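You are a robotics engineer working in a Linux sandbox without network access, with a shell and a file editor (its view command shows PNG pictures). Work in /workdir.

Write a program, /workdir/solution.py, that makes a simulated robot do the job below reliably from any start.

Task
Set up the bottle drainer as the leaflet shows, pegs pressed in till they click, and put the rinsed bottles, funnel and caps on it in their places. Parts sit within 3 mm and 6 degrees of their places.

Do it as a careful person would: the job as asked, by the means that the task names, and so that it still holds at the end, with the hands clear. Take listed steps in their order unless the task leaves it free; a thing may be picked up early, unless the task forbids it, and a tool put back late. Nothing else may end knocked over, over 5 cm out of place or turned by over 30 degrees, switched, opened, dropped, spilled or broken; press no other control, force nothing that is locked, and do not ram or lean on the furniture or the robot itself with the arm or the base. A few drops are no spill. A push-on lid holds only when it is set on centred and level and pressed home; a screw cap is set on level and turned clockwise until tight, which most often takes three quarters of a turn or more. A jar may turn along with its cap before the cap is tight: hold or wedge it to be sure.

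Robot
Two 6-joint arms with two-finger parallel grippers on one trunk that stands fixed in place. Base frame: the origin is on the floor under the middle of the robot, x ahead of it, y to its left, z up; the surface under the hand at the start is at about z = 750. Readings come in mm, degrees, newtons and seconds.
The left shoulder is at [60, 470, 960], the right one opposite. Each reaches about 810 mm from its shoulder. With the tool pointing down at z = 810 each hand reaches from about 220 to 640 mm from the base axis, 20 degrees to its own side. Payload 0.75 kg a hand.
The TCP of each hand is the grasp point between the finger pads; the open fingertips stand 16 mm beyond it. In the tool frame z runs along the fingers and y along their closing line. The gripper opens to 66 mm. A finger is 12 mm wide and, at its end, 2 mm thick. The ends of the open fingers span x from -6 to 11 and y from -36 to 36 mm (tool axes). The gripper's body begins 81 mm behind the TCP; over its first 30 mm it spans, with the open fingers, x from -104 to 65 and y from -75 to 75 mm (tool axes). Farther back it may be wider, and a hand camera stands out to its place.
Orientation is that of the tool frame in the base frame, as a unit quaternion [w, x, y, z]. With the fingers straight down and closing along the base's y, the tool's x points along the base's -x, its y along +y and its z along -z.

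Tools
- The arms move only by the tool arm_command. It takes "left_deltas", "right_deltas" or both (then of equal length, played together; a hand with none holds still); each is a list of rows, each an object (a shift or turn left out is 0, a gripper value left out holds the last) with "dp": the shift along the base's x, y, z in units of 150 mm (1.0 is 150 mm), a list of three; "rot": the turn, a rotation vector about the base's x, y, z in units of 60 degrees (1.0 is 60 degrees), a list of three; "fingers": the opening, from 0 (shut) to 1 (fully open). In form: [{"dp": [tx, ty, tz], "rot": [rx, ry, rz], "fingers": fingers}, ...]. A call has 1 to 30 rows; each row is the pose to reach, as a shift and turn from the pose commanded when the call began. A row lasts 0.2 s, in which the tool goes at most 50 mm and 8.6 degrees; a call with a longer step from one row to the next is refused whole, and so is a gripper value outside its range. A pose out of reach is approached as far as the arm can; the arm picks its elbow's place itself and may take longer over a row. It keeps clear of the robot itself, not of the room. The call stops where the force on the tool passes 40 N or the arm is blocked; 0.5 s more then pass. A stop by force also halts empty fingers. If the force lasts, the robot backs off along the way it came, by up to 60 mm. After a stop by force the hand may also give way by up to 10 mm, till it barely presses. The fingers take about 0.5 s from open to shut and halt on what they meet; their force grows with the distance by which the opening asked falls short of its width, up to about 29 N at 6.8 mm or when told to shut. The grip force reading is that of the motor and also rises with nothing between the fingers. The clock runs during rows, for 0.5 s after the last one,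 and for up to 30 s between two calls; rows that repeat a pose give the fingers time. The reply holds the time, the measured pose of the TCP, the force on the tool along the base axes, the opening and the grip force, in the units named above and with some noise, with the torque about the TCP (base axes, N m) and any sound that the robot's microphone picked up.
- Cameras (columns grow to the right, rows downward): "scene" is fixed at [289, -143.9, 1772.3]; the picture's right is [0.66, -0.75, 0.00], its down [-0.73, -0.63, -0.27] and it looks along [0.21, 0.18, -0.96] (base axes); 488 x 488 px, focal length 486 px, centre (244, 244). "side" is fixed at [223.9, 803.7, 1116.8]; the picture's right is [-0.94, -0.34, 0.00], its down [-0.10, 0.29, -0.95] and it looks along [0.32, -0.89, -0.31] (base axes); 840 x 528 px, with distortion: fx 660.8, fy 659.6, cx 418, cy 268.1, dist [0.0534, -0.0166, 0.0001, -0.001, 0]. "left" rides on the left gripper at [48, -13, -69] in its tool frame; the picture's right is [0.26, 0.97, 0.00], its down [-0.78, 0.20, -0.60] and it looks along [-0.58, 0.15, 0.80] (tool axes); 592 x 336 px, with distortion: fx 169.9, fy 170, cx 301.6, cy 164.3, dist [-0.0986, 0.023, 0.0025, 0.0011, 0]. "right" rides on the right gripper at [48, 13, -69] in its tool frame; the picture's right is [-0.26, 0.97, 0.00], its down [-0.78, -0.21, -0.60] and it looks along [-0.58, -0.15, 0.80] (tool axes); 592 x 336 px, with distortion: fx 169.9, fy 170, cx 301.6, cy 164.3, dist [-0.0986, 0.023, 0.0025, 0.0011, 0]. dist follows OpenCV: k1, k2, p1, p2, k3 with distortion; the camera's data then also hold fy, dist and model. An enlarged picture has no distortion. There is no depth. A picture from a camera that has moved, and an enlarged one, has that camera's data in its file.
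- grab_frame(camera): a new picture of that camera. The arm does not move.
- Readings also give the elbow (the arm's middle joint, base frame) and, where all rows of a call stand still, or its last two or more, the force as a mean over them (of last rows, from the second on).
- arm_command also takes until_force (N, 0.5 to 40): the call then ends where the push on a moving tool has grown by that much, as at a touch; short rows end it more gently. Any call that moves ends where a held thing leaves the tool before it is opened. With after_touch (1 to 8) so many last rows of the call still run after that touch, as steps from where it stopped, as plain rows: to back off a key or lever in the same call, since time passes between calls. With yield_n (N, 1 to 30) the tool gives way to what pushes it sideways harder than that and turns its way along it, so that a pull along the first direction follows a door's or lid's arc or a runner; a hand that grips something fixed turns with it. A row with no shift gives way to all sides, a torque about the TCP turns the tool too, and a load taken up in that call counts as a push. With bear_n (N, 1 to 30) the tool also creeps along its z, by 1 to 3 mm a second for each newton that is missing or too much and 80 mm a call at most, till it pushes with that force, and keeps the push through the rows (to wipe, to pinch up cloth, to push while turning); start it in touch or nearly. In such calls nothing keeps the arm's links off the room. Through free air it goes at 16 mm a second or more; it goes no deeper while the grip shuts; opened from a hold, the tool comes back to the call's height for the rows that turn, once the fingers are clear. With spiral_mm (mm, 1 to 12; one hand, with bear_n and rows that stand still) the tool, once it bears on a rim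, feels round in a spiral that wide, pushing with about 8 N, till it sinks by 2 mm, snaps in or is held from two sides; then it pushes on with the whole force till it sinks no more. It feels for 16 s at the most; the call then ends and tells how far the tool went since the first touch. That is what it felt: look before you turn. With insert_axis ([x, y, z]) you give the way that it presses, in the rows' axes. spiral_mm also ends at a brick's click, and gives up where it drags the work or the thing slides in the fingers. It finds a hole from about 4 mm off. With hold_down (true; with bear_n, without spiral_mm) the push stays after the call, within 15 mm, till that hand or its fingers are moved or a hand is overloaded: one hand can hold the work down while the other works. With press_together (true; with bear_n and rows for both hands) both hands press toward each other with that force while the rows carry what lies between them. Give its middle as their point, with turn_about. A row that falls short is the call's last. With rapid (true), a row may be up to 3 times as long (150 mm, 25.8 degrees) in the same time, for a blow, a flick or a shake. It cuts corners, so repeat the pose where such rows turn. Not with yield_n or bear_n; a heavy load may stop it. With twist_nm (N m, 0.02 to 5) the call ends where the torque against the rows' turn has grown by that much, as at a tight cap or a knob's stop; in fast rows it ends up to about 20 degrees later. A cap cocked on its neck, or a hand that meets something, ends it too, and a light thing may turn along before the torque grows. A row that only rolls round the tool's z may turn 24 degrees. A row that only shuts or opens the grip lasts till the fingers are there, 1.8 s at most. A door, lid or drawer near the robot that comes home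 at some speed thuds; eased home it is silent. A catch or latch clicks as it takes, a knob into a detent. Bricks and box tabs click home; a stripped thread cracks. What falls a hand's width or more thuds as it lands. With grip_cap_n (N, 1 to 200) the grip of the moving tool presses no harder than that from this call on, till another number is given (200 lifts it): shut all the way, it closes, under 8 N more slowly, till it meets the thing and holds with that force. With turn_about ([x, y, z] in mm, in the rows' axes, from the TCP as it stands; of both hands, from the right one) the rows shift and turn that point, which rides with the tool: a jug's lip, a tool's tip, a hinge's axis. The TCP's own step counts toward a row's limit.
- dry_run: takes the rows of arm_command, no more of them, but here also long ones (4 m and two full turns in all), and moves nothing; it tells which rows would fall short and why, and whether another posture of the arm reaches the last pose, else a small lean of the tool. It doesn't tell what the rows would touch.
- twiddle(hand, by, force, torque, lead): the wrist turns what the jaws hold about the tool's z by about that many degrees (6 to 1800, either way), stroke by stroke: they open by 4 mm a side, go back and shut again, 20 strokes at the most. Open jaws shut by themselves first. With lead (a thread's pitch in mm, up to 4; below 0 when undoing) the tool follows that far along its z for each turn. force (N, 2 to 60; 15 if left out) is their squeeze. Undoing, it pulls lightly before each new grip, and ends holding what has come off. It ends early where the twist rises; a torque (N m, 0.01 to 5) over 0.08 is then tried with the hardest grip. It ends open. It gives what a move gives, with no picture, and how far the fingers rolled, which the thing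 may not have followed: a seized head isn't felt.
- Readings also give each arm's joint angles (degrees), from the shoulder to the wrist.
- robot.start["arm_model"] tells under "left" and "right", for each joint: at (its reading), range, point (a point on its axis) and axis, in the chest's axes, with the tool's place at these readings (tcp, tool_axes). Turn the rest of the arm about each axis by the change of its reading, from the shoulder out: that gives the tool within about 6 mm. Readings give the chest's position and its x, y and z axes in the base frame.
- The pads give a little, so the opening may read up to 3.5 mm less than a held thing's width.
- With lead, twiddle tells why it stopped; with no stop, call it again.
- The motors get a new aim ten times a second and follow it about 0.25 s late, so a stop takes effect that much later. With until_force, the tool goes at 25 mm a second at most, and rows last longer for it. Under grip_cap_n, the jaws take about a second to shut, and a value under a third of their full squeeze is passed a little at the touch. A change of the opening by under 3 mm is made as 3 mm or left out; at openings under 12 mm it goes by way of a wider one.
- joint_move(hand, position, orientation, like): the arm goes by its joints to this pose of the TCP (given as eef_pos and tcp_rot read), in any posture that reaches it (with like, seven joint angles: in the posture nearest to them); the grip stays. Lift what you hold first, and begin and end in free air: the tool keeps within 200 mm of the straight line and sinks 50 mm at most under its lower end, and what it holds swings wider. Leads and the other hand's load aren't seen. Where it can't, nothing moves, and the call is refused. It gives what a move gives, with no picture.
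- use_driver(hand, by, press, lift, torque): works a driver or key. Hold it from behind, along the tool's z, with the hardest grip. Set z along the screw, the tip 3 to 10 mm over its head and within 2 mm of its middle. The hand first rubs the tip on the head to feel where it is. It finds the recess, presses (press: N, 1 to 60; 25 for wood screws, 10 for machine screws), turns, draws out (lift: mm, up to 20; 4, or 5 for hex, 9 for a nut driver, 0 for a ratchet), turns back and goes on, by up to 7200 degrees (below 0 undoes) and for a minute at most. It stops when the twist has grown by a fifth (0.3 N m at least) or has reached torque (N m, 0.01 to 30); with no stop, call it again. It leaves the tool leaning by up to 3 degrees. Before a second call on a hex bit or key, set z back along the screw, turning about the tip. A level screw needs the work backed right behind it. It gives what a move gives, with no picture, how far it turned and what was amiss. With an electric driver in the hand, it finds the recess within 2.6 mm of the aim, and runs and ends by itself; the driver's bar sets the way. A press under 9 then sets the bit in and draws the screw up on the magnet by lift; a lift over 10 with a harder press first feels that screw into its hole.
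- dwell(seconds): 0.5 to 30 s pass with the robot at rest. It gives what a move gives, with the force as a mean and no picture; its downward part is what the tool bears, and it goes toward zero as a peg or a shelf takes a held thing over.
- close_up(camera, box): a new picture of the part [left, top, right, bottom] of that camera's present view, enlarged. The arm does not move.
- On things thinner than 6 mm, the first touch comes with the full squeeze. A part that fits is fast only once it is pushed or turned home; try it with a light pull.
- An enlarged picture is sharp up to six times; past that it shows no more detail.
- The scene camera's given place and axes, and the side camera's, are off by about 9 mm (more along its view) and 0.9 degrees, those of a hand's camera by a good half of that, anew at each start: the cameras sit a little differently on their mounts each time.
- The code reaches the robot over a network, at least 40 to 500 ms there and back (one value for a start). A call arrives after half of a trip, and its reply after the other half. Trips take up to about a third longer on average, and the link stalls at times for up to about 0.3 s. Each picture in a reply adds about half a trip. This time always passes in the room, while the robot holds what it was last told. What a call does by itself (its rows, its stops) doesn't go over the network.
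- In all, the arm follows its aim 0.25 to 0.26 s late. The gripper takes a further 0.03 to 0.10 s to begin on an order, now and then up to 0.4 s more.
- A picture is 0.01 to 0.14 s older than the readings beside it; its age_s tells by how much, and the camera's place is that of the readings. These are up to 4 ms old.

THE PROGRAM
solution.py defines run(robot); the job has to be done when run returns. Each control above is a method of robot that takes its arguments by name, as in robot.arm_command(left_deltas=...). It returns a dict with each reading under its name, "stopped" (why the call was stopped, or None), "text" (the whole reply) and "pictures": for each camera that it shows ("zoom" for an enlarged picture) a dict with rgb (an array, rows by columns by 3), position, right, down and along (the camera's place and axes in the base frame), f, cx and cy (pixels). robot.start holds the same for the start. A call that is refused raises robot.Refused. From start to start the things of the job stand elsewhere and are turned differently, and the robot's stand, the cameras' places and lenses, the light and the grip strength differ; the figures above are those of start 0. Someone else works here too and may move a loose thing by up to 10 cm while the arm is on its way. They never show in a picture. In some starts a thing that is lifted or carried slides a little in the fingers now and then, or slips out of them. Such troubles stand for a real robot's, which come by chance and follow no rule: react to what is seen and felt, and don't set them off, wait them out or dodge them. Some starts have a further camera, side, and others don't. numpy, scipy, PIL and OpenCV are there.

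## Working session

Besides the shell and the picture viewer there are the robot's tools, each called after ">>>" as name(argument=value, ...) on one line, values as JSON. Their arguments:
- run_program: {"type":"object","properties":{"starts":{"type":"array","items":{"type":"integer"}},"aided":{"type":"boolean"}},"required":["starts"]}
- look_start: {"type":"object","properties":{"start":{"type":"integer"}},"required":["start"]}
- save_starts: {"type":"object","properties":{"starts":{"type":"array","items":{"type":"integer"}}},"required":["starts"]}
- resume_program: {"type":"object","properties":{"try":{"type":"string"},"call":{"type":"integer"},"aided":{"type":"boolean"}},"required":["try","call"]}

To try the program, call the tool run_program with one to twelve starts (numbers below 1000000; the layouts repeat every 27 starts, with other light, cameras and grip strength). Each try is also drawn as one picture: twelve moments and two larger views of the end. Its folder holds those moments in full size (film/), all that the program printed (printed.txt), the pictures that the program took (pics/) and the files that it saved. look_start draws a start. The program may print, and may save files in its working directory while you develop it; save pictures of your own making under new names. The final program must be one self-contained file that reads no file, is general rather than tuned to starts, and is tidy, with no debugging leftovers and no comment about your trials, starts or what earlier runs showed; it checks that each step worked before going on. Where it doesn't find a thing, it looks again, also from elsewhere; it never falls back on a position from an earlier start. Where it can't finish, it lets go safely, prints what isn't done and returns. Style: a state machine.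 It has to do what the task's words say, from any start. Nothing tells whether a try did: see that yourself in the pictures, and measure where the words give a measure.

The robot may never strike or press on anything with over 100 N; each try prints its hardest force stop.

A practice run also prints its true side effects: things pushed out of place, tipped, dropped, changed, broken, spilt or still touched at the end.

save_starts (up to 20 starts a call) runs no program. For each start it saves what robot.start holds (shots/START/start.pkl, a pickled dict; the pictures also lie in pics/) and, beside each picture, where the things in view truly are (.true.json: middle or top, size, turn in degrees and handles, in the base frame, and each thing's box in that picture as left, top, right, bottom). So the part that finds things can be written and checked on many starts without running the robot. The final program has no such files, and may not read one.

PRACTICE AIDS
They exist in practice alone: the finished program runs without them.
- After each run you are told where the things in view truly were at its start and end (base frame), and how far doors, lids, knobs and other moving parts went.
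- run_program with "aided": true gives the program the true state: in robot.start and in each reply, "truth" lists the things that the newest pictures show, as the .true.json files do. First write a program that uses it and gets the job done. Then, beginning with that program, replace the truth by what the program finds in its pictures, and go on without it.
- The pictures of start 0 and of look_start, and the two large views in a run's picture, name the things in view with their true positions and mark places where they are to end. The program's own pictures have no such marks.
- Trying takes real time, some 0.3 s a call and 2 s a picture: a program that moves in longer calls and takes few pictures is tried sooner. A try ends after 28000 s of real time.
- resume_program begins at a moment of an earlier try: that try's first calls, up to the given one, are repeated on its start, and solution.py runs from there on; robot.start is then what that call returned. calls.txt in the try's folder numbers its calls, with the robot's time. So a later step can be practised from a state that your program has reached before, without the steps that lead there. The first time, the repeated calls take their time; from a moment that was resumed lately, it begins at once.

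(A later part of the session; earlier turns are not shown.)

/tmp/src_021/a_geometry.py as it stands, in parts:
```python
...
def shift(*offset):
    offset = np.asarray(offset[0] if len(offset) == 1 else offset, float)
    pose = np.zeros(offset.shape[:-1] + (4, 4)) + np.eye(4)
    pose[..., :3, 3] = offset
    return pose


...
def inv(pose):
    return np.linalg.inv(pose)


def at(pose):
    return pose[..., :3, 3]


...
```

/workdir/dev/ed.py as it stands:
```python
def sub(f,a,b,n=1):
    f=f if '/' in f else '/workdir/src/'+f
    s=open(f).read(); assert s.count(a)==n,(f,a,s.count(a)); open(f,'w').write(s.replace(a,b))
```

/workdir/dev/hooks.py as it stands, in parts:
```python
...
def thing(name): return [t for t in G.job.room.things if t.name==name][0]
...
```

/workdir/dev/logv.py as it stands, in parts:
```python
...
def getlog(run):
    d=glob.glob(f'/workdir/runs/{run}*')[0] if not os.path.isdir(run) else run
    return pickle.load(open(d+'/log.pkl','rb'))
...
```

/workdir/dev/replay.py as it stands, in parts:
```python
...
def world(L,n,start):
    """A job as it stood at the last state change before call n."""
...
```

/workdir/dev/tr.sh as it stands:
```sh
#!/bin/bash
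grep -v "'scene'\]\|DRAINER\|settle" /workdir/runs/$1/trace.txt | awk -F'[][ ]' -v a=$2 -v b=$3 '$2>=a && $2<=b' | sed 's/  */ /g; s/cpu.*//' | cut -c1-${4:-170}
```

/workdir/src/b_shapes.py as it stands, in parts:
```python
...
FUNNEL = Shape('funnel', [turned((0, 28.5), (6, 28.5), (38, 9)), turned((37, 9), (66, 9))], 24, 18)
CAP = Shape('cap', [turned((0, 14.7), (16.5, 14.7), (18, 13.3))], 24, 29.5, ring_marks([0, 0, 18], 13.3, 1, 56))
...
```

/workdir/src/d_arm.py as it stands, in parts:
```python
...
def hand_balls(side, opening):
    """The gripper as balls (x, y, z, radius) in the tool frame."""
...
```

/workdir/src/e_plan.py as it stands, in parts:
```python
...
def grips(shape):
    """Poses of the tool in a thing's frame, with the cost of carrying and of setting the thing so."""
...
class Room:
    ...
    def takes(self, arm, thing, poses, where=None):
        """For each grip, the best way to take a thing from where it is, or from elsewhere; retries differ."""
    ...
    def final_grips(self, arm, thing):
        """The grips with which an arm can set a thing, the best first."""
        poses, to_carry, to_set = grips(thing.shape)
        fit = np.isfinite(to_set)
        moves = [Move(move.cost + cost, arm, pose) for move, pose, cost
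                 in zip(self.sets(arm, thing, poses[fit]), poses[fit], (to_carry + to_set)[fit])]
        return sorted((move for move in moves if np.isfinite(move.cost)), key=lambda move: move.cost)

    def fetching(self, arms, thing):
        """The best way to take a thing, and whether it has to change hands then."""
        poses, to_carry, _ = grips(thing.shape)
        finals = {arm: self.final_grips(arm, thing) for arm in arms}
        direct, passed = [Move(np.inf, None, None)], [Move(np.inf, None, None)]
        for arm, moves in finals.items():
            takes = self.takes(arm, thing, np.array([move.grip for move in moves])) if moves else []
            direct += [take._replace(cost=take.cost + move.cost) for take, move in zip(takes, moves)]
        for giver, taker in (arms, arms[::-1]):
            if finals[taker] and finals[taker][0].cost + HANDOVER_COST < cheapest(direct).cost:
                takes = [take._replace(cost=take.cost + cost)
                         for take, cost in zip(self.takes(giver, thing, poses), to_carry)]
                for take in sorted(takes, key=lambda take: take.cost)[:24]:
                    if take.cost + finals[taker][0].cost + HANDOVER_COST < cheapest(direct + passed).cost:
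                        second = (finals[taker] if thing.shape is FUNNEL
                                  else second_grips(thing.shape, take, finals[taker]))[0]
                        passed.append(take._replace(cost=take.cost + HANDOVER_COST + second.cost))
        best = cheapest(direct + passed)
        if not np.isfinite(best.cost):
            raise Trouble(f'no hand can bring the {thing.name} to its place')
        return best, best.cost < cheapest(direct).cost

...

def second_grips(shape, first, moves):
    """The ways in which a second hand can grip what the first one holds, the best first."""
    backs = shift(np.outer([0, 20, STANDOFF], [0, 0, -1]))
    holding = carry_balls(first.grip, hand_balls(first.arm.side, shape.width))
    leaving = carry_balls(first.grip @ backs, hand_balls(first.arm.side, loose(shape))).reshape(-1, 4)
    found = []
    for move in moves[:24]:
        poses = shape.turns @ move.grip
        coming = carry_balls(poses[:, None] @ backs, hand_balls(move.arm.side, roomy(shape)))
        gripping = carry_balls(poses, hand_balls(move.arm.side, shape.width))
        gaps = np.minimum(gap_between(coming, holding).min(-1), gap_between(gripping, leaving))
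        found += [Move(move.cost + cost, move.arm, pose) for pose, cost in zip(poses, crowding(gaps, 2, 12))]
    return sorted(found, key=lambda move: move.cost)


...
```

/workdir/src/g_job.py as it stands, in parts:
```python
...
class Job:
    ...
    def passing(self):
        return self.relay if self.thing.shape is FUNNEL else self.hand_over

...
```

```bash
cd /workdir/dev; export OMP_NUM_THREADS=1 OPENBLAS_NUM_THREADS=1; cat > r59b.py <<'E'
from replay import *
L=getlog('021_start59'); j=world(L,484,59); R=j.room; t=j.thing
for a in j.arms: a.q=[c for c in L['calls'] if c['n']<=483 and c['h']==a.name][-1]['q']
def desc(g):
    z=g[:3,Z]; p=at(g@shift(1.5,0,16)); return 'tip h%.1f tilt%.0f head%.0f closing dir %.0f'%(p[Z],np.degrees(np.arccos(-z[Z])),np.degrees(np.arctan2(z[Y],z[X])),np.degrees(np.arctan2(g[Y,Y],g[X,Y]))%180)
P,c,s=grips(CAP)
for p,a,b in zip(P,c,s): print(desc(p),'%.1f %.1f'%(a,b))
for arm in j.arms:
    print(arm.name)
    F=R.final_grips(arm,t)
    for m in F: print('  final',desc(m.grip),'%.1f'%m.cost)
    for m in R.takes(arm,t,P): print('  take',desc(m.grip),'%.1f'%m.cost)
print(sorted(set((round(b[2],1),round(b[3],2)) for b in hand_balls(1,30)))[-6:])
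print(CAP.turns.shape)
E
python r59b.py
```

```text
tip h4.0 tilt0 head0 closing dir 90 0.0 0.4
tip h4.0 tilt0 head0 closing dir 90 0.0 0.9
tip h4.3 tilt15 head0 closing dir 90 0.0 0.1
tip h4.3 tilt15 head0 closing dir 90 0.0 0.6
tip h4.7 tilt25 head0 closing dir 90 0.0 0.0
tip h4.7 tilt25 head0 closing dir 90 0.0 0.5
tip h5.4 tilt35 head0 closing dir 90 0.0 0.1
tip h5.4 tilt35 head0 closing dir 90 0.0 0.6
tip h6.1 tilt42 head0 closing dir 90 0.0 0.2
tip h6.1 tilt42 head0 closing dir 90 0.0 0.7
tip h6.6 tilt48 head0 closing dir 90 0.0 0.3
tip h6.6 tilt48 head0 closing dir 90 0.0 0.8
tip h13.4 tilt0 head0 closing dir 90 4.5 0.4
tip h13.4 tilt0 head0 closing dir 90 4.5 0.9
tip h13.4 tilt10 head0 closing dir 90 4.5 0.1
tip h13.4 tilt10 head0 closing dir 90 4.5 0.6
tip h4.0 tilt60 head0 closing dir 90 0.0 inf
tip h4.0 tilt60 head0 closing dir 90 0.0 inf
tip h9.0 tilt90 head0 closing dir 90 0.0 inf
tip h9.0 tilt90 head0 closing dir 90 0.0 inf
tip h8.1 tilt140 head0 closing dir 90 1.5 inf
tip h8.1 tilt140 head0 closing dir 90 1.5 inf
tip h8.8 tilt160 head0 closing dir 90 1.5 inf
tip h8.8 tilt160 head0 closing dir 90 1.5 inf
tip h9.0 tilt180 head0 closing dir 90 1.5 inf
tip h9.0 tilt180 head0 closing dir 90 1.5 inf
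right
  final tip h5.4 tilt35 head0 closing dir 90 1.2
  final tip h5.4 tilt35 head0 closing dir 90 1.8
  final tip h6.1 tilt42 head0 closing dir 90 2.0
  final tip h4.7 tilt25 head0 closing dir 90 2.6
  final tip h6.1 tilt42 head0 closing dir 90 2.8
  final tip h4.7 tilt25 head0 closing dir 90 2.8
  final tip h6.6 tilt48 head0 closing dir 90 3.0
  final tip h6.6 tilt48 head0 closing dir 90 4.1
  take tip h4.0 tilt0 head90 closing dir 0 36.7
  take tip h4.0 tilt0 head-90 closing dir 0 36.7
  take tip h4.3 tilt15 head90 closing dir 0 37.0
  take tip h4.3 tilt15 head-90 closing dir 0 36.9
  take tip h4.7 tilt25 head-90 closing dir 180 37.6
  take tip h4.7 tilt25 head-90 closing dir 0 37.5
  take tip h5.4 tilt35 head90 closing dir 0 38.2
  take tip h5.4 tilt35 head90 closing dir 0 38.3
  take tip h6.1 tilt42 head90 closing dir 0 38.7
  take tip h6.1 tilt42 head-90 closing dir 0 39.5
  take tip h6.6 tilt48 head-90 closing dir 180 41.2
  take tip h6.6 tilt48 head0 closing dir 90 inf
  take tip h13.4 tilt0 head150 closing dir 60 0.8
  take tip h13.4 tilt0 head-30 closing dir 60 0.8
  take tip h13.4 tilt10 head150 closing dir 60 0.4
  take tip h13.4 tilt10 head150 closing dir 60 0.4
  take tip h4.0 tilt60 head0 closing dir 90 inf
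  take tip h4.0 tilt60 head0 closing dir 90 inf
  take tip h9.0 tilt90 head0 closing dir 90 inf
  take tip h9.0 tilt90 head0 closing dir 90 inf
  take tip h8.1 tilt140 head0 closing dir 90 inf
  take tip h8.1 tilt140 head0 closing dir 90 inf
  take tip h8.8 tilt160 head0 closing dir 90 inf
  take tip h8.8 tilt160 head0 closing dir 90 inf
  take tip h9.0 tilt180 head0 closing dir 90 inf
  take tip h9.0 tilt180 head0 closing dir 90 inf
left
  final tip h4.3 tilt15 head0 closing dir 90 0.1
  final tip h4.7 tilt25 head0 closing dir 90 0.1
  final tip h5.4 tilt35 head0 closing dir 90 0.2
  final tip h6.1 tilt42 head0 closing dir 90 0.3
  final tip h6.6 tilt48 head0 closing dir 90 0.4
  final tip h4.3 tilt15 head0 closing dir 90 0.6
  final tip h4.7 tilt25 head0 closing dir 90 0.8
  final tip h6.1 tilt42 head0 closing dir 90 0.8
  final tip h6.6 tilt48 head0 closing dir 90 0.9
  final tip h4.0 tilt0 head0 closing dir 90 1.0
  final tip h5.4 tilt35 head0 closing dir 90 1.1
  final tip h4.0 tilt0 head0 closing dir 90 1.5
  final tip h13.4 tilt10 head0 closing dir 90 4.7
  final tip h13.4 tilt10 head0 closing dir 90 5.2
  final tip h13.4 tilt0 head0 closing dir 90 5.5
  final tip h13.4 tilt0 head0 closing dir 90 6.0
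  take tip h4.0 tilt0 head0 closing dir 90 inf
  take tip h4.0 tilt0 head0 closing dir 90 inf
  take tip h4.3 tilt15 head-90 closing dir 180 49.9
  take tip h4.3 tilt15 head-90 closing dir 0 41.2
  take tip h4.7 tilt25 head-90 closing dir 180 37.6
  take tip h4.7 tilt25 head-90 closing dir 0 37.7
  take tip h5.4 tilt35 head-90 closing dir 180 38.3
  take tip h5.4 tilt35 head-90 closing dir 0 38.6
  take tip h6.1 tilt42 head-90 closing dir 180 39.7
  take tip h6.1 tilt42 head-90 closing dir 0 40.0
  take tip h6.6 tilt48 head-90 closing dir 180 41.0
  take tip h6.6 tilt48 head0 closing dir 90 inf
  take tip h13.4 tilt0 head0 closing dir 90 inf
  take tip h13.4 tilt0 head0 closing dir 90 inf
  take tip h13.4 tilt10 head0 closing dir 90 inf
  take tip h13.4 tilt10 head0 closing dir 90 inf
  take tip h4.0 tilt60 head0 closing dir 90 inf
  take tip h4.0 tilt60 head0 closing dir 90 inf
  take tip h9.0 tilt90 head0 closing dir 90 inf
  take tip h9.0 tilt90 head0 closing dir 90 inf
  take tip h8.1 tilt140 head0 closing dir 90 inf
  take tip h8.1 tilt140 head0 closing dir 90 inf
  take tip h8.8 tilt160 head0 closing dir 90 inf
  take tip h8.8 tilt160 head0 closing dir 90 inf
  take tip h9.0 tilt180 head0 closing dir 90 inf
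  take tip h9.0 tilt180 head0 closing dir 90 inf
[(np.float64(-6.0), np.float64(5.27)), (np.float64(0.0), np.float64(4.0)), (np.float64(5.0), np.float64(3.06)), (np.float64(9.0), np.float64(2.31)), (np.float64(12.0), np.float64(1.75)), (np.float64(14.5), np.float64(1.28))]
(24, 4, 4)
```

```bash
cd /workdir/dev; export OMP_NUM_THREADS=1 OPENBLAS_NUM_THREADS=1; cat > e1.py <<'E'
from ed import sub
sub('e_plan.py','''                        second = (finals[taker] if thing.shape is FUNNEL
''','''                        second = (finals[taker] if by_table(thing.shape, take.grip)
''')
sub('e_plan.py','''def second_grips(shape, first, moves):''','''def by_table(shape, grip):
    """Whether a grip leaves no room for a second one, so that the thing changes hands by way of the table."""
    return shape is FUNNEL or shape is CAP and grip[Z, Z] < -.6


def second_grips(shape, first, moves):''')
sub('g_job.py','''self.relay if self.thing.shape is FUNNEL else self.hand_over''','''self.relay if by_table(self.thing.shape, inv(self.arm.grip)) else self.hand_over''')
E
python e1.py; python build.py hooks.py all.py; python r59.py; python build.py hooks.py all.py @021_start59:483
```

```text
2083 lines
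cap 1 [ 253.45 -137.76  753.95]
[(array([ 331. , -247.1,  752. ]), array([104., 131.,   2.])), (array([ 432.8, -252.9,  758. ]), array([  2., 131.,   8.])), (array([ 338.3, -118.3,  758. ]), array([104.,   2.,   8.])), (array([ 229.1, -241.3,  758. ]), array([  2., 131.,   8.])), (array([ 323.7, -375.9,  758. ]), array([104.,   2.,   8.]))]
cap in tray [-83.58 104.78   1.95]
7.452634817545725 right tip h13.4 tilt10 head153 closing dir 63 True
-85 112 7.7 right tip h13.4 tiltnan head90 closing dir 0 True
-83 110 7.8 right tip h13.4 tilt10 head135 closing dir 45 True
-80 107 7.3 right tip h13.4 tilt10 head135 closing dir 45 True
-77 104 2.4 right tip h5.4 tilt35 head135 closing dir 45 False
-85 100 3.3 right tip h4.0 tiltnan head180 closing dir 90 True
-85 90 2.7 right tip h4.0 tiltnan head0 closing dir 90 True
-70 112 1.1 left tip h4.7 tilt25 head-90 closing dir 180 False
85 112 10.2 right tip h13.4 tilt10 head30 closing dir 120 True
2085 lines/workdir/dev/r59.py:7: RuntimeWarning: invalid value encountered in arccos
  z=g[:3,Z]; p=at(g@shift(1.5,0,16)); return 'tip h%.1f tilt%.0f head%.0f closing dir %.0f'%(p[Z],np.degrees(np.arccos(-z[Z])),np.degrees(np.arctan2(z[Y],z[X])),np.degrees(np.arctan2(g[Y,Y],g[X,Y]))%180)
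```

>>> resume_program(try="021_start59", call=483, aided=true)

```text
start 59: the program ran to its end; ended at 1027 s after 196 calls; force stops 0; side effects: none; picture: runs/023_start59/film.png
truly, at the start (base frame, mm): bottle drainer middle [399.0, 46.0, 762.0], turned -92.0 degrees; cap rail middle [339.0, -243.0, 768.0], turned -93.0 degrees; rinsed pink bottle middle [449.0, 413.0, 771.0], turned -87.0 degrees; rinsed cap middle [252.0, -135.0, 763.0], turned -116.0 degrees; rinsed green bottle middle [453.0, 339.0, 771.0], turned -87.0 degrees; rinsed cap middle [276.0, -191.0, 763.0], turned -93.0 degrees; rinsed orange bottle middle [298.0, 330.0, 769.0], turned -87.0 degrees; rinsed cap middle [257.0, -236.0, 763.0], turned -87.0 degrees; rinsed purple bottle middle [303.0, 255.0, 769.0], turned -87.0 degrees; rinsed cap middle [271.0, -287.0, 763.0], turned -93.0 degrees; rinsed yellow bottle middle [294.0, 405.0, 769.0], turned -87.0 degrees; rinsed cap middle [268.0, -335.0, 763.0], turned -93.0 degrees; small funnel middle [465.0, 265.0, 787.0], turned -87.0 degrees; long peg middle [406.0, -146.0, 830.0], turned -93.0 degrees; long peg middle [404.0, -186.0, 830.0], turned -93.0 degrees; long peg middle [402.0, -226.0, 830.0], turned -93.0 degrees
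truly, at the end (base frame, mm): bottle drainer middle [400.0, 46.0, 762.0], turned -92.0 degrees; cap rail middle [330.0, 48.0, 776.0], turned -92.0 degrees; rinsed pink bottle middle [460.0, 127.0, 845.0], turned 89.0 degrees; rinsed cap middle [332.0, 136.0, 787.0], turned 49.0 degrees; rinsed green bottle middle [455.0, -38.0, 845.0], turned 89.0 degrees; rinsed cap middle [330.0, 92.0, 787.0], turned 93.0 degrees; rinsed orange bottle middle [395.0, 129.0, 827.0], turned 88.0 degrees; rinsed cap middle [331.0, 48.0, 787.0], turned -167.0 degrees; rinsed purple bottle middle [392.0, 47.0, 827.0], turned 88.0 degrees; rinsed cap middle [329.0, 5.0, 787.0], turned 8.0 degrees; rinsed yellow bottle middle [389.0, -36.0, 826.0], turned -93.0 degrees; rinsed cap middle [327.0, -39.0, 787.0], turned 41.0 degrees; small funnel middle [457.0, 44.0, 803.0], turned 8.0 degrees; long peg middle [461.0, 126.0, 830.0], turned 13.0 degrees; long peg middle [458.0, 45.0, 831.0], turned 30.0 degrees; long peg middle [455.0, -37.0, 830.0], turned -61.0 degrees
SUMMARY done 18/18; 525 redo cap 1 [3.67 2.42] | 575 redo cap 2 [3.43 0.43]
```

```bash
cd /workdir/dev; ./tr.sh 023_start59 483 590 170 | grep -v "fit#"
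```

```text
[487 743] == fetch cap 1 
[487 743] plan cost 7.5 right h23 tilt10 head150 roll180 passing
[490 753] steer right err [-0.03 0.3 0.08 0.13 -0.17 0.1 ]
[491 756] steer right err [-0.01 0.3 0.06 -0.08 0. 0.13]
[492 757] gripped right 28.7 N 12.3
[493 759] == relay cap 1 right h23 tilt10 head150 roll180 
[496 772] steer right err [-0.58 -0.16 0.03 0.02 0.2 0.07]
[498 775] == fetch cap 1 
[498 775] plan cost 0.2 left h14 tilt15 head-165 roll0 
[503 794] steer left err [ 0.84 0.15 0.71 -0.03 -0.11 0.22]
[504 796] steer left err [-0.76 -0.03 -0.24 -0.06 0.01 -0.2 ]
[505 797] gripped left 28.8 N 12.5
[506 798] == align cap 1 left h13 tilt15 head-165 roll0 
[512 811] measure slide 0.9 offset [-0.4 0.6 32.3] top [-0.1 0.7] turn [-0.1 0.8 -0. ]
[513 814] steer left err [ 0.22 0.64 0.03 0.07 0.08 -0.03]
[513 814] creep 0 [0.2 0.7 0. ] -> [ 0.2 0.7 0. 0.1 0.1 -0. ]
[516 814] measure slide 0.7 offset [-0.4 0.3 19.7] top [-0.3 0.3] turn [-0. 0.1 -0. ]
[516 814] == lower cap 1 left h13 tilt16 head1 roll0 
[516 814] == set_down cap 1 left h13 tilt16 head1 roll0 
[517 817] steer left err [-0.28 -0.24 0.06 0.04 0.07 -0.01]
[517 817] creep 0 [-0.3 -0.2 0.1] -> [-0.3 -0.2 0.1 0. 0.1 -0. ]
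[520 817] measure slide 0.4 offset [-0.3 -0.2 3.2] top [-0.5 -0.3] turn [ 0.3 -0.5 -0. ]
[520 817] == let_go cap 1 left h13 tilt15 head0 roll0 
[522 821] == check cap 1 
[525 821] seated cap 1 sup 0.91/287 [ 2.2 2.9 0.3 2.4 -0.6 0. ]
[525 821] seat [ 2.23 2.9 0.34 2.35 -0.56 0. ] miss [3.67 2.42]
[525 821] == adjust cap 1 
[526 824] steer left err [ 0.12 0.86 -0.26 0.04 -0.19 0.15]
[527 826] steer left err [ 0.23 -0.39 0.34 -0.05 -0.29 -0.2 ]
[528 827] gripped left 28.8 N 13.1
[532 828] measure slide 1.9 offset [4. 1.8 7.9] top [4. 1.4] turn [ 1.3 -0. -0.2]
[532 828] == lower cap 1 left h12 tilt16 head4 roll0 
[532 828] == set_down cap 1 left h12 tilt16 head4 roll0 
[533 830] steer left err [ 1.23 0.62 0.73 -0.17 -0.16 0.32]
[537 835] creep 4 [1.2 0.6 0.7] -> [-0.4 0. 0.8 -0.2 -0.2 0.1]
[540 835] measure slide 0.3 offset [-0.4 0.1 3.8] top [-0.6 0.1] turn [-0.2 -0.6 0.1]
[540 835] == let_go cap 1 left h12 tilt16 head4 roll0 
[542 839] == check cap 1 
[545 839] seated cap 1 sup 0.88/282 [-0.3 0.4 0.2 1.6 -0.5 0.1]
[545 839] seat [-0.28 0.41 0.18 1.61 -0.53 0.13] miss [0.53 1.7 ]
[545 839] == fetch cap 2 
[545 839] plan cost 0.8 right h14 tilt25 head180 roll0 
[549 851] steer right err [ 0.12 0.95 0.77 0.05 0.03 -0.19]
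[550 853] steer right err [-0.29 -0.55 -0.5 -0.09 0.38 -0.05]
[551 854] gripped right 28.8 N 13.3
[552 856] == align cap 2 right h13 tilt25 head180 roll0 
[559 876] measure slide 1.2 offset [-2. 0. 30.] top [-2. 0.] turn [ 0.1 -0.2 0. ]
[560 878] steer right err [-0.68 -1.51 -0.91 -0.55 0.07 -0.09]
[562 880] creep 2 [-0.7 -1.7 -0.9] -> [ 0.7 -0.9 -1.8 -0.4 0.1 -0.3]
[565 880] measure slide 0.8 offset [ 0.3 -1.2 17.9] top [ 0.4 -0.6] turn [-1.6 0.6 -0.3]
[565 880] == lower cap 2 right h13 tilt26 head32 roll0 
[565 880] == set_down cap 2 right h13 tilt26 head32 roll0 
[566 883] steer right err [0.2 1.54 3.22 0.26 0.02 0.5 ]
[567 884] creep 1 [0.2 1.6 3.2] -> [-0.5 0.2 -0.2 0.1 0. 0.5]
[570 884] measure slide 0.4 offset [-0.6 -0.1 2.6] top [-0.6 -0.1] turn [-0.1 0.1 0.5]
[570 884] == let_go cap 2 right h13 tilt26 head32 roll0 
[572 889] == check cap 2 
[575 889] seated cap 2 sup 0.96/277 [-1.8 -2.9 0.3 -0.4 0.1 0.5]
[575 889] seat [-1.82 -2.89 0.33 -0.41 0.14 0.45] miss [3.43 0.43]
[575 889] == adjust cap 2 
[576 891] steer right err [ 1.04 0.52 1.72 0.3 -0.06 -0.25]
[577 894] steer right err [-0.4 -0.43 0.7 -0.05 0.06 -0.33]
[578 895] gripped right 27.2 N 12.6
[582 896] measure slide 1.2 offset [-1.2 -2. 7.7] top [-1.3 -2. ] turn [ 0.2 -0.3 0.6]
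[582 896] == lower cap 2 right h14 tilt26 head32 roll0 
[582 896] == set_down cap 2 right h14 tilt26 head32 roll0 
[583 898] steer right err [ 0.07 -1.16 0.77 -0.23 -0.13 0.21]
[589 905] creep 6 [ 0.1 -1.2 0.8] -> [-0. 0.3 0.3 -0. 0.2 0. ]
```

```bash
cd /workdir/dev; export OMP_NUM_THREADS=1 OPENBLAS_NUM_THREADS=1; python build.py hooks.py all.py; (time python sim.py 13) 2>&1 | tail -12 | cut -c1-400; cat ../src/f_eyes.py
```

```text
2083 lines
SIM grasp cap 3 [-0.33  0.41 13.69]
SIM dropped cap 3 [297.7   18.72 759.49]
SIM grasp cap 3 [-0.33 -0.31 13.01]
SIM set cap 3 [-0.02  0.22  3.09] yaw 15.0 tilt 0.5
SIM grasp cap 4 [-0.18  0.32 13.69]
SIM set cap 4 [ 0.03 -0.2   3.62] yaw 103.4 tilt 3.2
SUMMARY done 17/18; 136 redo cap rail [2.3  2.85] | 480 align cap 2: the cap 2 is not to be made out in the fingers | 492 align cap 2: the cap 2 is not to be made out in the fingers | 508 set_down cap 2: the cap 2 is not to be made out in the fingers | 543 align cap 3: the cap 3 is not to be made out in the fingers | 555 align cap 3: the cap 3 is not to be made out in the fingers | 567 align cap 3
SIM end: time 995 calls 700 cpu 96; unplaced ['cap 5']

real	1m37.066s
user	1m36.085s
sys	0m1.121s
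# ---------------------------------------------------------------- looking

RESTING = [8, 8, .8, .4, .4, 5]         # how far a guess may be off: along and about x, y and z
LEANING = [8, 8, 5, 6, 6, 6]
UNMOVED = [2, 2, 2, 3, 3, 3]
STEADY = [1, .7, 1, .7, 1, 1]
IN_HAND = [4, 1, 4, 1.5, 5, 3]
SLIPPED = [8, 1, 8, 3, 8, 5]
SEATED = [3, 3, 2, 3, 3, 5]
LEANING_ONLY = [.2, .2, .2, 2, 2, .1]
SUNK = {'peg': 1.3, 'rail': 0}          # up to what height over its floor a thing's contour does not show
SURE = .65                              # the support of a fit that has found its thing
ARMS_APART = 2, .6                      # by how much the two arms may disagree, in mm and degrees
FLAT = [3, 3, .5, .03, .03, 1]          # the deck in the scene camera, in the idle hand's and in the working hand's
ASKEW = [3, 3, 1.5, .3, .3, 1]
CLOSE_BY = [2, 2, 1.5, .25, .25, .3]
WORKPLACE = (480, -50), (190, 200)      # the middle and half size of where the drainer may stand
REGIONS = {'left': ((-260, 160), (90, 480)), 'middle': ((-260, 160), (-200, 200)), 'right': ((-270, 140), (-480, -90))}


class Eyes:
    """Takes pictures and finds things in them."""

    def __init__(self, robot, arms, room):
        self.robot, self.arms, self.room = robot, {arm.name: arm for arm in arms}, room
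        self.scene = camera_pose(robot.start['pictures']['scene'])
        self.white = {camera: np.array([212., 212., 192.]) for camera in ('scene', 'left', 'right')}

    def look(self, camera, points, whole=False):
        """A view of some points, enlarged as far as they allow; the arms are masked out."""
        pose = self.scene if camera == 'scene' else self.arms[camera].camera()
        first = self.robot.start['pictures'][camera]
        size, local = np.array(first['rgb'].shape[1::-1]), carry(inv(pose), points)
        local[:, Z] = np.maximum(local[:, Z], np.abs(local[:, :2]).max(1) / 2)
        pixels = cv2.projectPoints(local, np.zeros(3), np.zeros(3), lens(first), first.get('dist'))[0][:, 0]
        low, high = np.clip(pixels.min(0) - 8, 0, size), np.clip(pixels.max(0) + 8, 0, size)
        half = size * max(((high - low) / size).max(), 1 / 6) / 2
        if whole or half[X] > .42 * size[X]:
            picture = self.robot.grab_frame(camera=camera)['pictures'][camera]
        else:
            middle = np.clip((low + high) / 2, half + .01, size - half - .01)
            picture = self.robot.close_up(camera=camera, box=[*middle - half, *middle + half])['pictures']['zoom']
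        view = View(picture, pose, self.white[camera])
        view.camera = camera
        view.hide_balls(np.concatenate([arm.balls(load=False) + [0, 0, 0, 1.5 if arm.name == camera else 4]
                                        for arm in self.arms.values()]))
        return view

    def without_clutter(self, view, thing=None, point=None, deck=None):
        """The view with the other things masked out, or those that may cover a thing at a point or blend with it."""
        cover = np.zeros(view.clear.shape, np.uint8)
        for other in self.room.things:
            pose = self.room.pose(other, deck)
            if pose is not None and (thing is None or other not in (thing, thing.base)):
                middle = carry(pose, [other.shape.middle])[0]
                if (point is None or other.colour == thing.colour
                        or norm(middle - at(view.pose)) < norm(point - at(view.pose))):
                    cover |= view.silhouette(other.shape, pose)
        return view.masked(cover, 5)

    def fit(self, views, thing, guess, spread, reach=6.0):
        """Fits a thing; where a hand holds it, spread is along that tool's axes."""
        middle, about, squeeze = carry(guess, [thing.shape.middle])[0], None, np.eye(4)
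        for arm in self.arms.values():
            if arm.held is thing:
                about, squeeze = arm.tool(), arm.squeeze(thing.shape, guess)
        views = [self.without_clutter(view, thing, middle) for view in views]
        floor = self.room.floor(middle) + SUNK[thing.shape.kind] if thing.shape.kind in SUNK else 0
        return Fit(views, thing.shape, thing.colour, guess, spread, about, reach, squeeze, floor)

    def best_fit(self, views, thing, starts):
        """Fits a thing from one start after the other; near the first it is likelier to be."""
        def merit(fit):
            return fit.support * ramp(fit.seen, 0, 40) - .15 * ramp(thing.shape.apart(fit.pose, starts[0][0]), 1, 6)
        return best_of((self.fit(views, thing, *start) for start in starts), merit, .85)

    def fit_loose(self, views, thing, guess, spread=RESTING):
        nearby = [(shift(offset) @ guess, spread, 3.5) for offset in grid([0, -6, 6], [0, -6, 6], [0])]
        return self.best_fit(views, thing, [(guess, np.minimum(spread, UNMOVED), 3), (guess, spread, 6)] + nearby
                             + [(guess, LEANING, 9)])

    def fit_seated(self, views, thing):
        """Fits a thing on the drainer; a peg that is home can only lean."""
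        pose = self.room.pose(thing)
        if thing.clicked:
            views = [self.without_clutter(view, thing, at(pose)) for view in views]
            return Fit(views, thing.shape, thing.colour, pose, LEANING_ONLY, pose, 4, floor=DECK + SUNK['peg'])
        return self.fit_loose(views, thing, pose, SEATED)

    def fit_held(self, views, arm, spread=IN_HAND):
        """Fits what a hand holds, also where it has swung or slid between the fingers."""
        swung = [(arm.tool() @ spin(Y, swing) @ arm.grip, SLIPPED, 13) for swing in (0, 10, -10, 22, -22, 36, -36)]
        return self.best_fit(views, arm.held, [(arm.load(), spread, 1 + spread[X]), (arm.load(), IN_HAND, 3)] + swung)

    def fit_deck(self, view, guess, spread, reach):
        return Fit([self.without_clutter(view, deck=guess)], DRAINER, 'white', guess, spread, guess, reach)

    def search_deck(self, view, known, middle, half, turns, spread):
        """Finds the drainer in a view: where it was known to be, or else within a rectangle."""
        hits = spot(view, DRAINER, 'white', shift(0, 0, DECK) @ spin(Z, turns), middle, half)
        if not any(thing.seat is not None for thing in self.room.things):
            self.white[view.camera] = whiteness(view, hits[0][1])
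            view.rgb = (view.raw / self.white[view.camera]).astype(np.float32)
        shakes = np.random.default_rng(0).normal(0, np.multiply(spread, [.25, .25, .7, 1, 1, .6]), (16, 6))
        guesses = [] if known is None else [known]
        guesses += [pose @ shake for shake in [np.eye(4), *twist(shakes)] for _, pose in hits[:3]]
        return best_of((self.fit_deck(view, pose, spread, 12) for pose in guesses), lambda fit: fit.support, .92)

    def find_drainer(self, camera):
        """Whether a camera finds the drainer; the scene camera's first sight of it also levels that camera."""
        room, first = self.room, self.room.deck is None
        middle, half = WORKPLACE if first else (room.centre - [45, 0], (75, 130))
        view = self.look(camera, grid([240, 740], [-340, 250], [TABLE]))
        tilted = first or camera != 'scene'
        free = np.array([1, 1, tilted, tilted, tilted, 1]) + .03
        turns = np.arange(-24, 25, 4) + (0 if first else yaw(room.deck))
        fit = self.search_deck(view, room.deck, middle, half, turns, free * [15, 15, 12, 1, 1, 4])
        fit = self.fit_deck(self.look(camera, around(DRAINER, fit.pose, 15)), fit.pose, free * [5, 5, 9, 1, 1, 2], 4)
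        if fit.support < .75 or fit.seen < 80:
            return False
        room.deck = level(fit.pose, DECK)
        if first:
            room.centre = at(room.deck)[:2]
            self.scene = room.deck @ inv(fit.pose) @ self.scene if camera == 'scene' else self.scene
        return True

    def bounds(self, name):
        return np.array(REGIONS[name], float) + self.room.centre[:, None]

    def region(self, name, camera='scene'):
        """A view of a part of the table, with its middle and half size."""
        limits = self.bounds(name)
        return self.look(camera, grid(*limits, [TABLE, TABLE + 60])), limits.mean(1), np.ptp(limits, axis=1) / 2 - 20

    def find_tray(self, region, shape, colour):
        view, middle, half = region
        hits = spot(view, shape, colour, shift(0, 0, TRAY_RIM) @ spin(Z, np.arange(-12, 13, 3)), middle, half)
        fits = [Fit([view], shape, colour, pose, [8, 8, 2, .4, .4, 6], reach=5) for _, pose in hits[:3]]
        pose = max(fits, key=lambda fit: fit.support).pose
        self.room.add_tray(shape, pose)
        return pose

    def search(self, regions, thing, fallen, enough):
        """The pose of a thing in some regions, on a spot where nothing known lies; None if it is not there."""
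        shape, fits = thing.shape, []
        for view, middle, half in regions:
            rests = shift(0, 0, TRAY) @ attitudes(shape, fallen)
            hits = spot(self.without_clutter(view), shape, thing.colour, rests, middle, half, 3)
            for score, pose in hits[:12 if fallen else 6]:
                centre = carry(pose, [shape.middle])
                seen = view.back(view.project(centre)[0], centre[0, Z] + self.room.floor(centre[0]) - TRAY)
                if score > .15:
                    fits.append(self.fit([view], thing, shift((seen - centre)[0]) @ pose, RESTING, reach=5))
        fits = [fit for fit in fits if fit.seen > 40 and fit.support > enough]
        return max(fits, key=lambda fit: fit.support).pose if fits else None

    def find_trays(self, regions):
        """Puts the trays and the pegs' holder in the room; gives the poses of the parts tray and the holder."""
        self.room.trays = []
        self.find_tray(regions['left'], BOTTLE_TRAY, 'black')
        tray = self.find_tray(regions['right'], PARTS_TRAY, 'blue')
        holder = level(tray, HOLDER_TOP) @ shift(69, 0, 0)
        holder = level(Fit([regions['right'][0]], HOLDER, 'black', holder, RESTING).pose, HOLDER_TOP)
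        self.room.trays += [solid.placed(holder) for solid in HOLDER.solids]
        return tray, holder

    def find_parts(self):
        """Finds whatever is neither in its place nor in a hand: as it was laid out, or as it has fallen."""
        room, regions = self.room, {name: self.region(name) for name in REGIONS}
        tray, holder = self.find_trays(regions)
        held = [arm.held for arm in self.arms.values()]
        loose_things = [thing for thing in room.things if thing.seat is None and thing not in held]
        for thing in loose_things:
            thing.pose = None if thing.slot is None else holder @ shift(0, thing.slot, 0)
            if thing.tries and thing.pose is None:
                fit = self.fit_loose(regions['middle'][:1], thing, room.deck @ thing.place, SEATED)
                thing.seat = inv(room.deck) @ fit.pose if fit.support > .75 and fit.seen > 30 else None
        for fallen, enough in ((False, .75), (True, .75), (True, .6)):
            for thing in loose_things:
                if room.pose(thing) is None and (fallen or thing.shape.kind != 'peg'):
                    names = regions if fallen else ['right' if thing.shape in (CAP, RAIL) else 'left']
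                    thing.pose = self.search([regions[name] for name in names], thing, fallen, enough)
        if not room.backdrop:
            room.add_backdrop(tray)

    def compare(self, arm, thing, pose):
        """Three cameras' views of a thing near the deck, shifted so that they agree on where the deck is."""
        room, found = self.room, False
        points = np.r_[around(DRAINER, room.deck, 0), around(thing.shape, pose, 5)]
        height = carry(pose, [thing.shape.middle])[0, Z] - DECK
        views = [self.look(camera, points, camera == arm.name) for camera in ('scene', arm.partner.name, arm.name)]
        for view, spread, least in zip(views, (FLAT, ASKEW, CLOSE_BY), (60, 60, 80)):
            fit = self.fit_deck(view.masked(view.silhouette(thing.shape, pose), 15), room.deck, spread, 2 * spread[X])
            own = view.camera == arm.name
            if fit.seen > least and fit.support > .75:
                if not found and (view.camera == 'scene' or norm(at(fit.pose) - at(room.deck)) > 3):
                    room.deck = level(fit.pose, DECK)
                view.pose, found = room.deck @ inv(fit.pose) @ view.pose, True
                view.doubt = (.5, .15) if own else (.5 + .007 * height, .5)
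            else:
                view.doubt = (.8, .25) if own else ARMS_APART
        if not found:
            raise Trouble('the drainer is not where it was')
        return views
```

```bash
cd /workdir/dev; ls -t | head -5; cat sim.py | head -120; grep -n "^\[4[6-9][0-9] " trace.txt | cut -c1-170 | head -60
```

```text
e1.py
r59b.py
r59.py
pegs.py
yawc.py
"""Kinematic stand-in for the simulator, for logic tests: python sim.py START (runs ../solution.py)"""
import sys,os,pickle,numpy as np,cv2,time
sys.path.insert(0,'/workdir/dev')
from fake import *
COL=dict(teal=(.25,.6,.61),green=(.33,.56,.29),orange=(.9,.5,.25),pink=(.85,.53,.62),purple=(.51,.37,.65),yellow=(.9,.75,.25),red=(.5,.17,.15),white=(1,1,1),pale=(1,1,1),grey=(.5,.5,.52))
class Refused(Exception): pass
class Sim:
    Refused=Refused
    def __init__(s,start,events=()):
        st=load(start); s.start=st; s.rng=np.random.default_rng(start); s.room=Room(leaflet()); tr=truth(start)
        for k in range(27,2000000,27):
            if len(tr)>=16: break
        fill(s.room,tr); s.t=0; s.n=0; s.events=dict(events)
        f=[t for t in s.room.things if t.name=='funnel'][0].pose
        for t in s.room.things:
            if t.pose is None:
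                off={'pink':(-8,149,17),'green':(-8,74,17),'yellow':(-163,149,15.5),'orange':(-163,74,15.5),'purple':(-163,-1,15.5)}.get(t.colour)
                rail=s.room.things[3].pose
                t.pose=f@shift(*off)@spin(Y,-90)@shift(0,0,-t.shape.top/2) if off else max([rail@shift(-66,y,0) for y in(96,48,0,-48,-96)],key=lambda p:min([norm(at(p)-at(o.pose)) for o in s.room.things if o.shape is CAP and o.pose is not None]+[99]))
        s.tray=level(s.room.things[3].pose,TRAY_RIM)@shift(-7,0,0); s.dark=level(f,TRAY_RIM)@shift(-78,75,0); s.holder=level(s.room.things[3].pose,770)@shift(62,0,0)
        s.arms={h:Arm(s,h) for h in('left','right')}
        for a in s.arms.values(): a.errors=s.rng.normal(size=17)*ARM_FREEDOM*.6; a.cmd=a.shoulder@links(a.q)[-1]
        s.scene=camera_pose(st['pictures']['scene'])@twist(s.rng.normal(size=6)*[4,4,7,.5,.5,.5]); s.clicked=set(); s.deckgrip=None
    def reply(s,stopped=None,text=''):
        r=dict(stopped=stopped,time=s.t,text=text)
        for h,a in s.arms.items():
            T=a.shoulder@links(a.q)[-1]
            r.update({h+'_eef_pos':list(at(T)+s.rng.normal(size=3)*.1),h+'_tcp_rot':list(np.roll(Rotation.from_matrix(T[:3,:3]).as_quat(),1).round(3)),h+'_opening':a.opening,h+'_joint angles':list(np.insert(a.q*[-a.side,1,1,-a.side,1,-a.side],2,0).round(1)),h+'_ft_force':[0,0,0],h+'_wrist_torque':[0,0,0],h+'_finger_force':0})
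        return r
    def step(s,a,T,fingers):
        qc=angles(inv(a.shoulder)@T); text=''
        if not np.isfinite(qc).all(): print('SIM out of reach',a.name); return ''
        sg,bd=give(a.q); mid=qc+sg; q=np.clip(a.q,mid-bd*.9,mid+bd*.9); t=a.held
        if t and t.shape.kind in('peg','rail'):
            rel=lambda q: at(inv(s.room.deck@t.place)@a.tool(q)@a.grip)
            if norm(rel(a.q)[:2])<6 and rel(q)[Z]<0:
                deep=-rel(q)[Z]; q=a.q+(q-a.q)*0; q=a.joints(shift(0,0,-rel(a.q)[Z]+.01)@a.tool())
                if deep>14 and t.shape.kind=='peg' and t.name not in s.clicked: s.clicked.add(t.name); text='heard: snap'; print('SIM click',t.name,rel(q))
        a.q=q
        if s.deckgrip and s.deckgrip[0] is a: s.room.deck=level(a.tool()@s.deckgrip[1],DECK)
        if t: t.pose=a.tool()@a.grip
        if fingers is not None:
            want=fingers*OPEN
            if (t and want>t.shape.width):
                a.held=None
                if not any(b.held is t for b in s.arms.values()): s.land(t)
            if s.deckgrip and s.deckgrip[0] is a and want>10: s.deckgrip=None
            if not a.held and want<a.opening:
                for o in s.room.things:
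                    p=at(inv(s.room.pose(o))@a.tool()@shift(1.5,0,6))
                    if norm(p[:2])<7 and 0<p[Z]<o.shape.top+2 and want<o.shape.width<a.opening+1:
                        o.pose,o.seat=s.room.pose(o),None; a.held,a.grip=o,inv(a.tool())@o.pose; print('SIM grasp',o.name,p)
                p=at(inv(s.room.deck)@a.tool()@shift(1.5,0,12))
                if abs(p[X]+93)<6 and abs(p[Y])<100 and p[Z]<5 and want<10: s.deckgrip=(a,inv(a.tool())@s.room.deck)
            a.opening=a.held.shape.width-1.5 if a.held else 9 if s.deckgrip and s.deckgrip[0] is a else want
        g=clearances(s.room.solids(*[b.held for b in s.arms.values()]),a.balls(load=False,opening=a.opening+3)).min()
        o=gap_between(s.arms['left'].balls(load=False),s.arms['right'].balls(load=False))
        if (g<-1 and not s.deckgrip) or o<2: print('SIM COLLISION',a.name,s.n,round(g,1),round(o,1),at(a.tool()))
        return text
    def land(s,t):
        for o in s.room.things:
            rel=inv(s.room.deck@o.place)@t.pose
            if o.shape is t.shape and norm(at(rel)[:2])<6 and at(rel)[Z]<60 and rel[Z,Z]>.9:
                t.seat=o.place@level(rel,0); print('SIM set',t.name,at(rel),'yaw %.1f tilt %.1f'%(yaw(rel),np.degrees(np.arccos(rel[Z,Z])))); return
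        c=carry(t.pose,[t.shape.middle])[0]; R=shift(0,0,TABLE)@attitudes(t.shape)[0] if t.shape.kind!='peg' else shift(0,0,TABLE+6.5)@spin(Z,40)@spin(Y,-90)
        m=carry(R,[t.shape.middle])[0]; t.pose=shift(c[X]-m[X],c[Y]-m[Y],0)@R; print('SIM dropped',t.name,c)
    def arm_command(s,**k):
        h='left' if 'left_deltas' in k else 'right'; a=s.arms[h]; rows=k[h+'_deltas']; C=last=a.cmd; text=''; s.n+=1
        assert 1<=len(rows)<=30
        for r in rows:
            T=moved(C,np.r_[np.array(r['dp'])*150,np.array(r['rot'])*60]); d=change(last,T); last=T
            assert norm(d[:3])<=50 and norm(d[3:])<=8.6,d
            text+=s.step(a,T,r.get('fingers')); s.t+=.2
        a.cmd=T; s.t+=.8
        if s.n in s.events: s.events[s.n](s)
        return s.reply(text=text)
    def joint_move(s,hand,position,orientation,like):
        a=s.arms[hand]; T=shift(position); T[:3,:3]=Rotation.from_quat(np.roll(orientation,-1)).as_matrix(); a.cmd=T; s.step(a,T,None); s.t+=2.5; return s.reply()
    def render(s,cam,box):
        p={k:v for k,v in s.start['pictures'][cam].items() if k not in('dist','rgb')}; H,W=s.start['pictures'][cam]['rgb'].shape[:2]
        if box is not None:
            assert box[0]>=0 and box[1]>=0 and box[2]<=W and box[3]<=H,box
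            z=W/(box[2]-box[0]); p.update(f=p['f']*z,fy=p['f']*z,cx=(p['cx']-box[0])*z,cy=(p['cy']-box[1])*z)
        big=dict(p,f=p['f']*2,fy=p.get('fy',p['f'])*2,cx=p['cx']*2,cy=p['cy']*2,rgb=np.zeros((2*H,2*W,3),np.uint8))
        v=View(big,s.scene if cam=='scene' else s.arms[cam].camera(),1); im=v.raw; im[:]=np.array([.65,.44,.19])*210
        def hull(P,c):
            u,d=v.project(P)
            if (d>12).sum()>2: cv2.fillConvexPoly(im,cv2.convexHull(np.round(u[d>12]*16).astype(np.int32)),tuple(np.array(c)*210.),shift=4)
        D=s.room.deck; hull(carry(s.tray,PARTS_TRAY.corners),(.35,.48,.73)); hull(carry(s.dark,BOTTLE_TRAY.corners),(.25,.25,.26)); hull(carry(s.holder,HOLDER.corners),(.25,.25,.26))
        hull(carry(D,np.r_[DRAINER.corners,DRAINER.corners-[0,0,25]]),(.5,.44,.4)); hull(carry(D,DRAINER.corners),(1,1,1)); a=np.arange(48)*np.pi/24; ring=np.c_[np.cos(a),np.sin(a),0*a]
        for h in HOLES:
            for r,c in((10.2,.45),(8,1),(4.4,.3)): hull(carry(D,h+r*ring),(c,)*3)
        for y in np.outer([1,-1],[27.8,41,54.2]).ravel(): hull(carry(D,grid(np.linspace(-39,87,20),[y-2,y+2],[0])),(.68,)*3)
        items=[(carry(s.room.pose(t),pc.corners),COL[t.colour] if t.shape is not CAP or cam=='scene' else(.8,.8,.8),t.shape is RAIL) for t in s.room.things for pc in t.shape.pieces]
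        sph=grid([-1,0,1],[-1,0,1],[-1,0,1]); sph=sph[norm(sph)>0]; sph/=norm(sph)[:,None]
        items+=[(b[:3]+b[3]*sph,(.2,.2,.2),False) for x in s.arms.values() for b in x.balls(load=False) if norm(b[:3]-at(v.pose))>b[3]+25]
        for P,c,low in sorted(items,key=lambda i:-norm(i[0].mean(0)-at(v.pose))-150*i[2]): hull(P,c)
        p['rgb']=np.clip(cv2.GaussianBlur(cv2.resize(im,(W,H),interpolation=cv2.INTER_AREA),(0,0),.7)+s.rng.normal(size=(H,W,3))*2,0,255).astype(np.uint8); s.t+=.4; s.n+=1
        return p
    def grab_frame(s,camera): return dict(pictures={camera:s.render(camera,None)})
    def close_up(s,camera,box): return dict(pictures={'zoom':s.render(camera,box)})
if __name__=='__main__':
    import importlib.util
    os.makedirs('/tmp/simrun',exist_ok=True); os.chdir('/tmp/simrun')
    spec=importlib.util.spec_from_file_location('solution','/workdir/solution.py'); m=importlib.util.module_from_spec(spec); spec.loader.exec_module(m)
    s=Sim(int(sys.argv[1])); t=time.time(); m.run(s)
    print('SIM end: time %.0f calls %d cpu %.0f; unplaced'%(s.t,s.n,time.time()-t),[t.name for t in s.room.things if t.seat is None])
    if '-e' in sys.argv:
        for a in s.arms.values(): print(a.name,a.errors)grep: trace.txt: No such file or directory
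```

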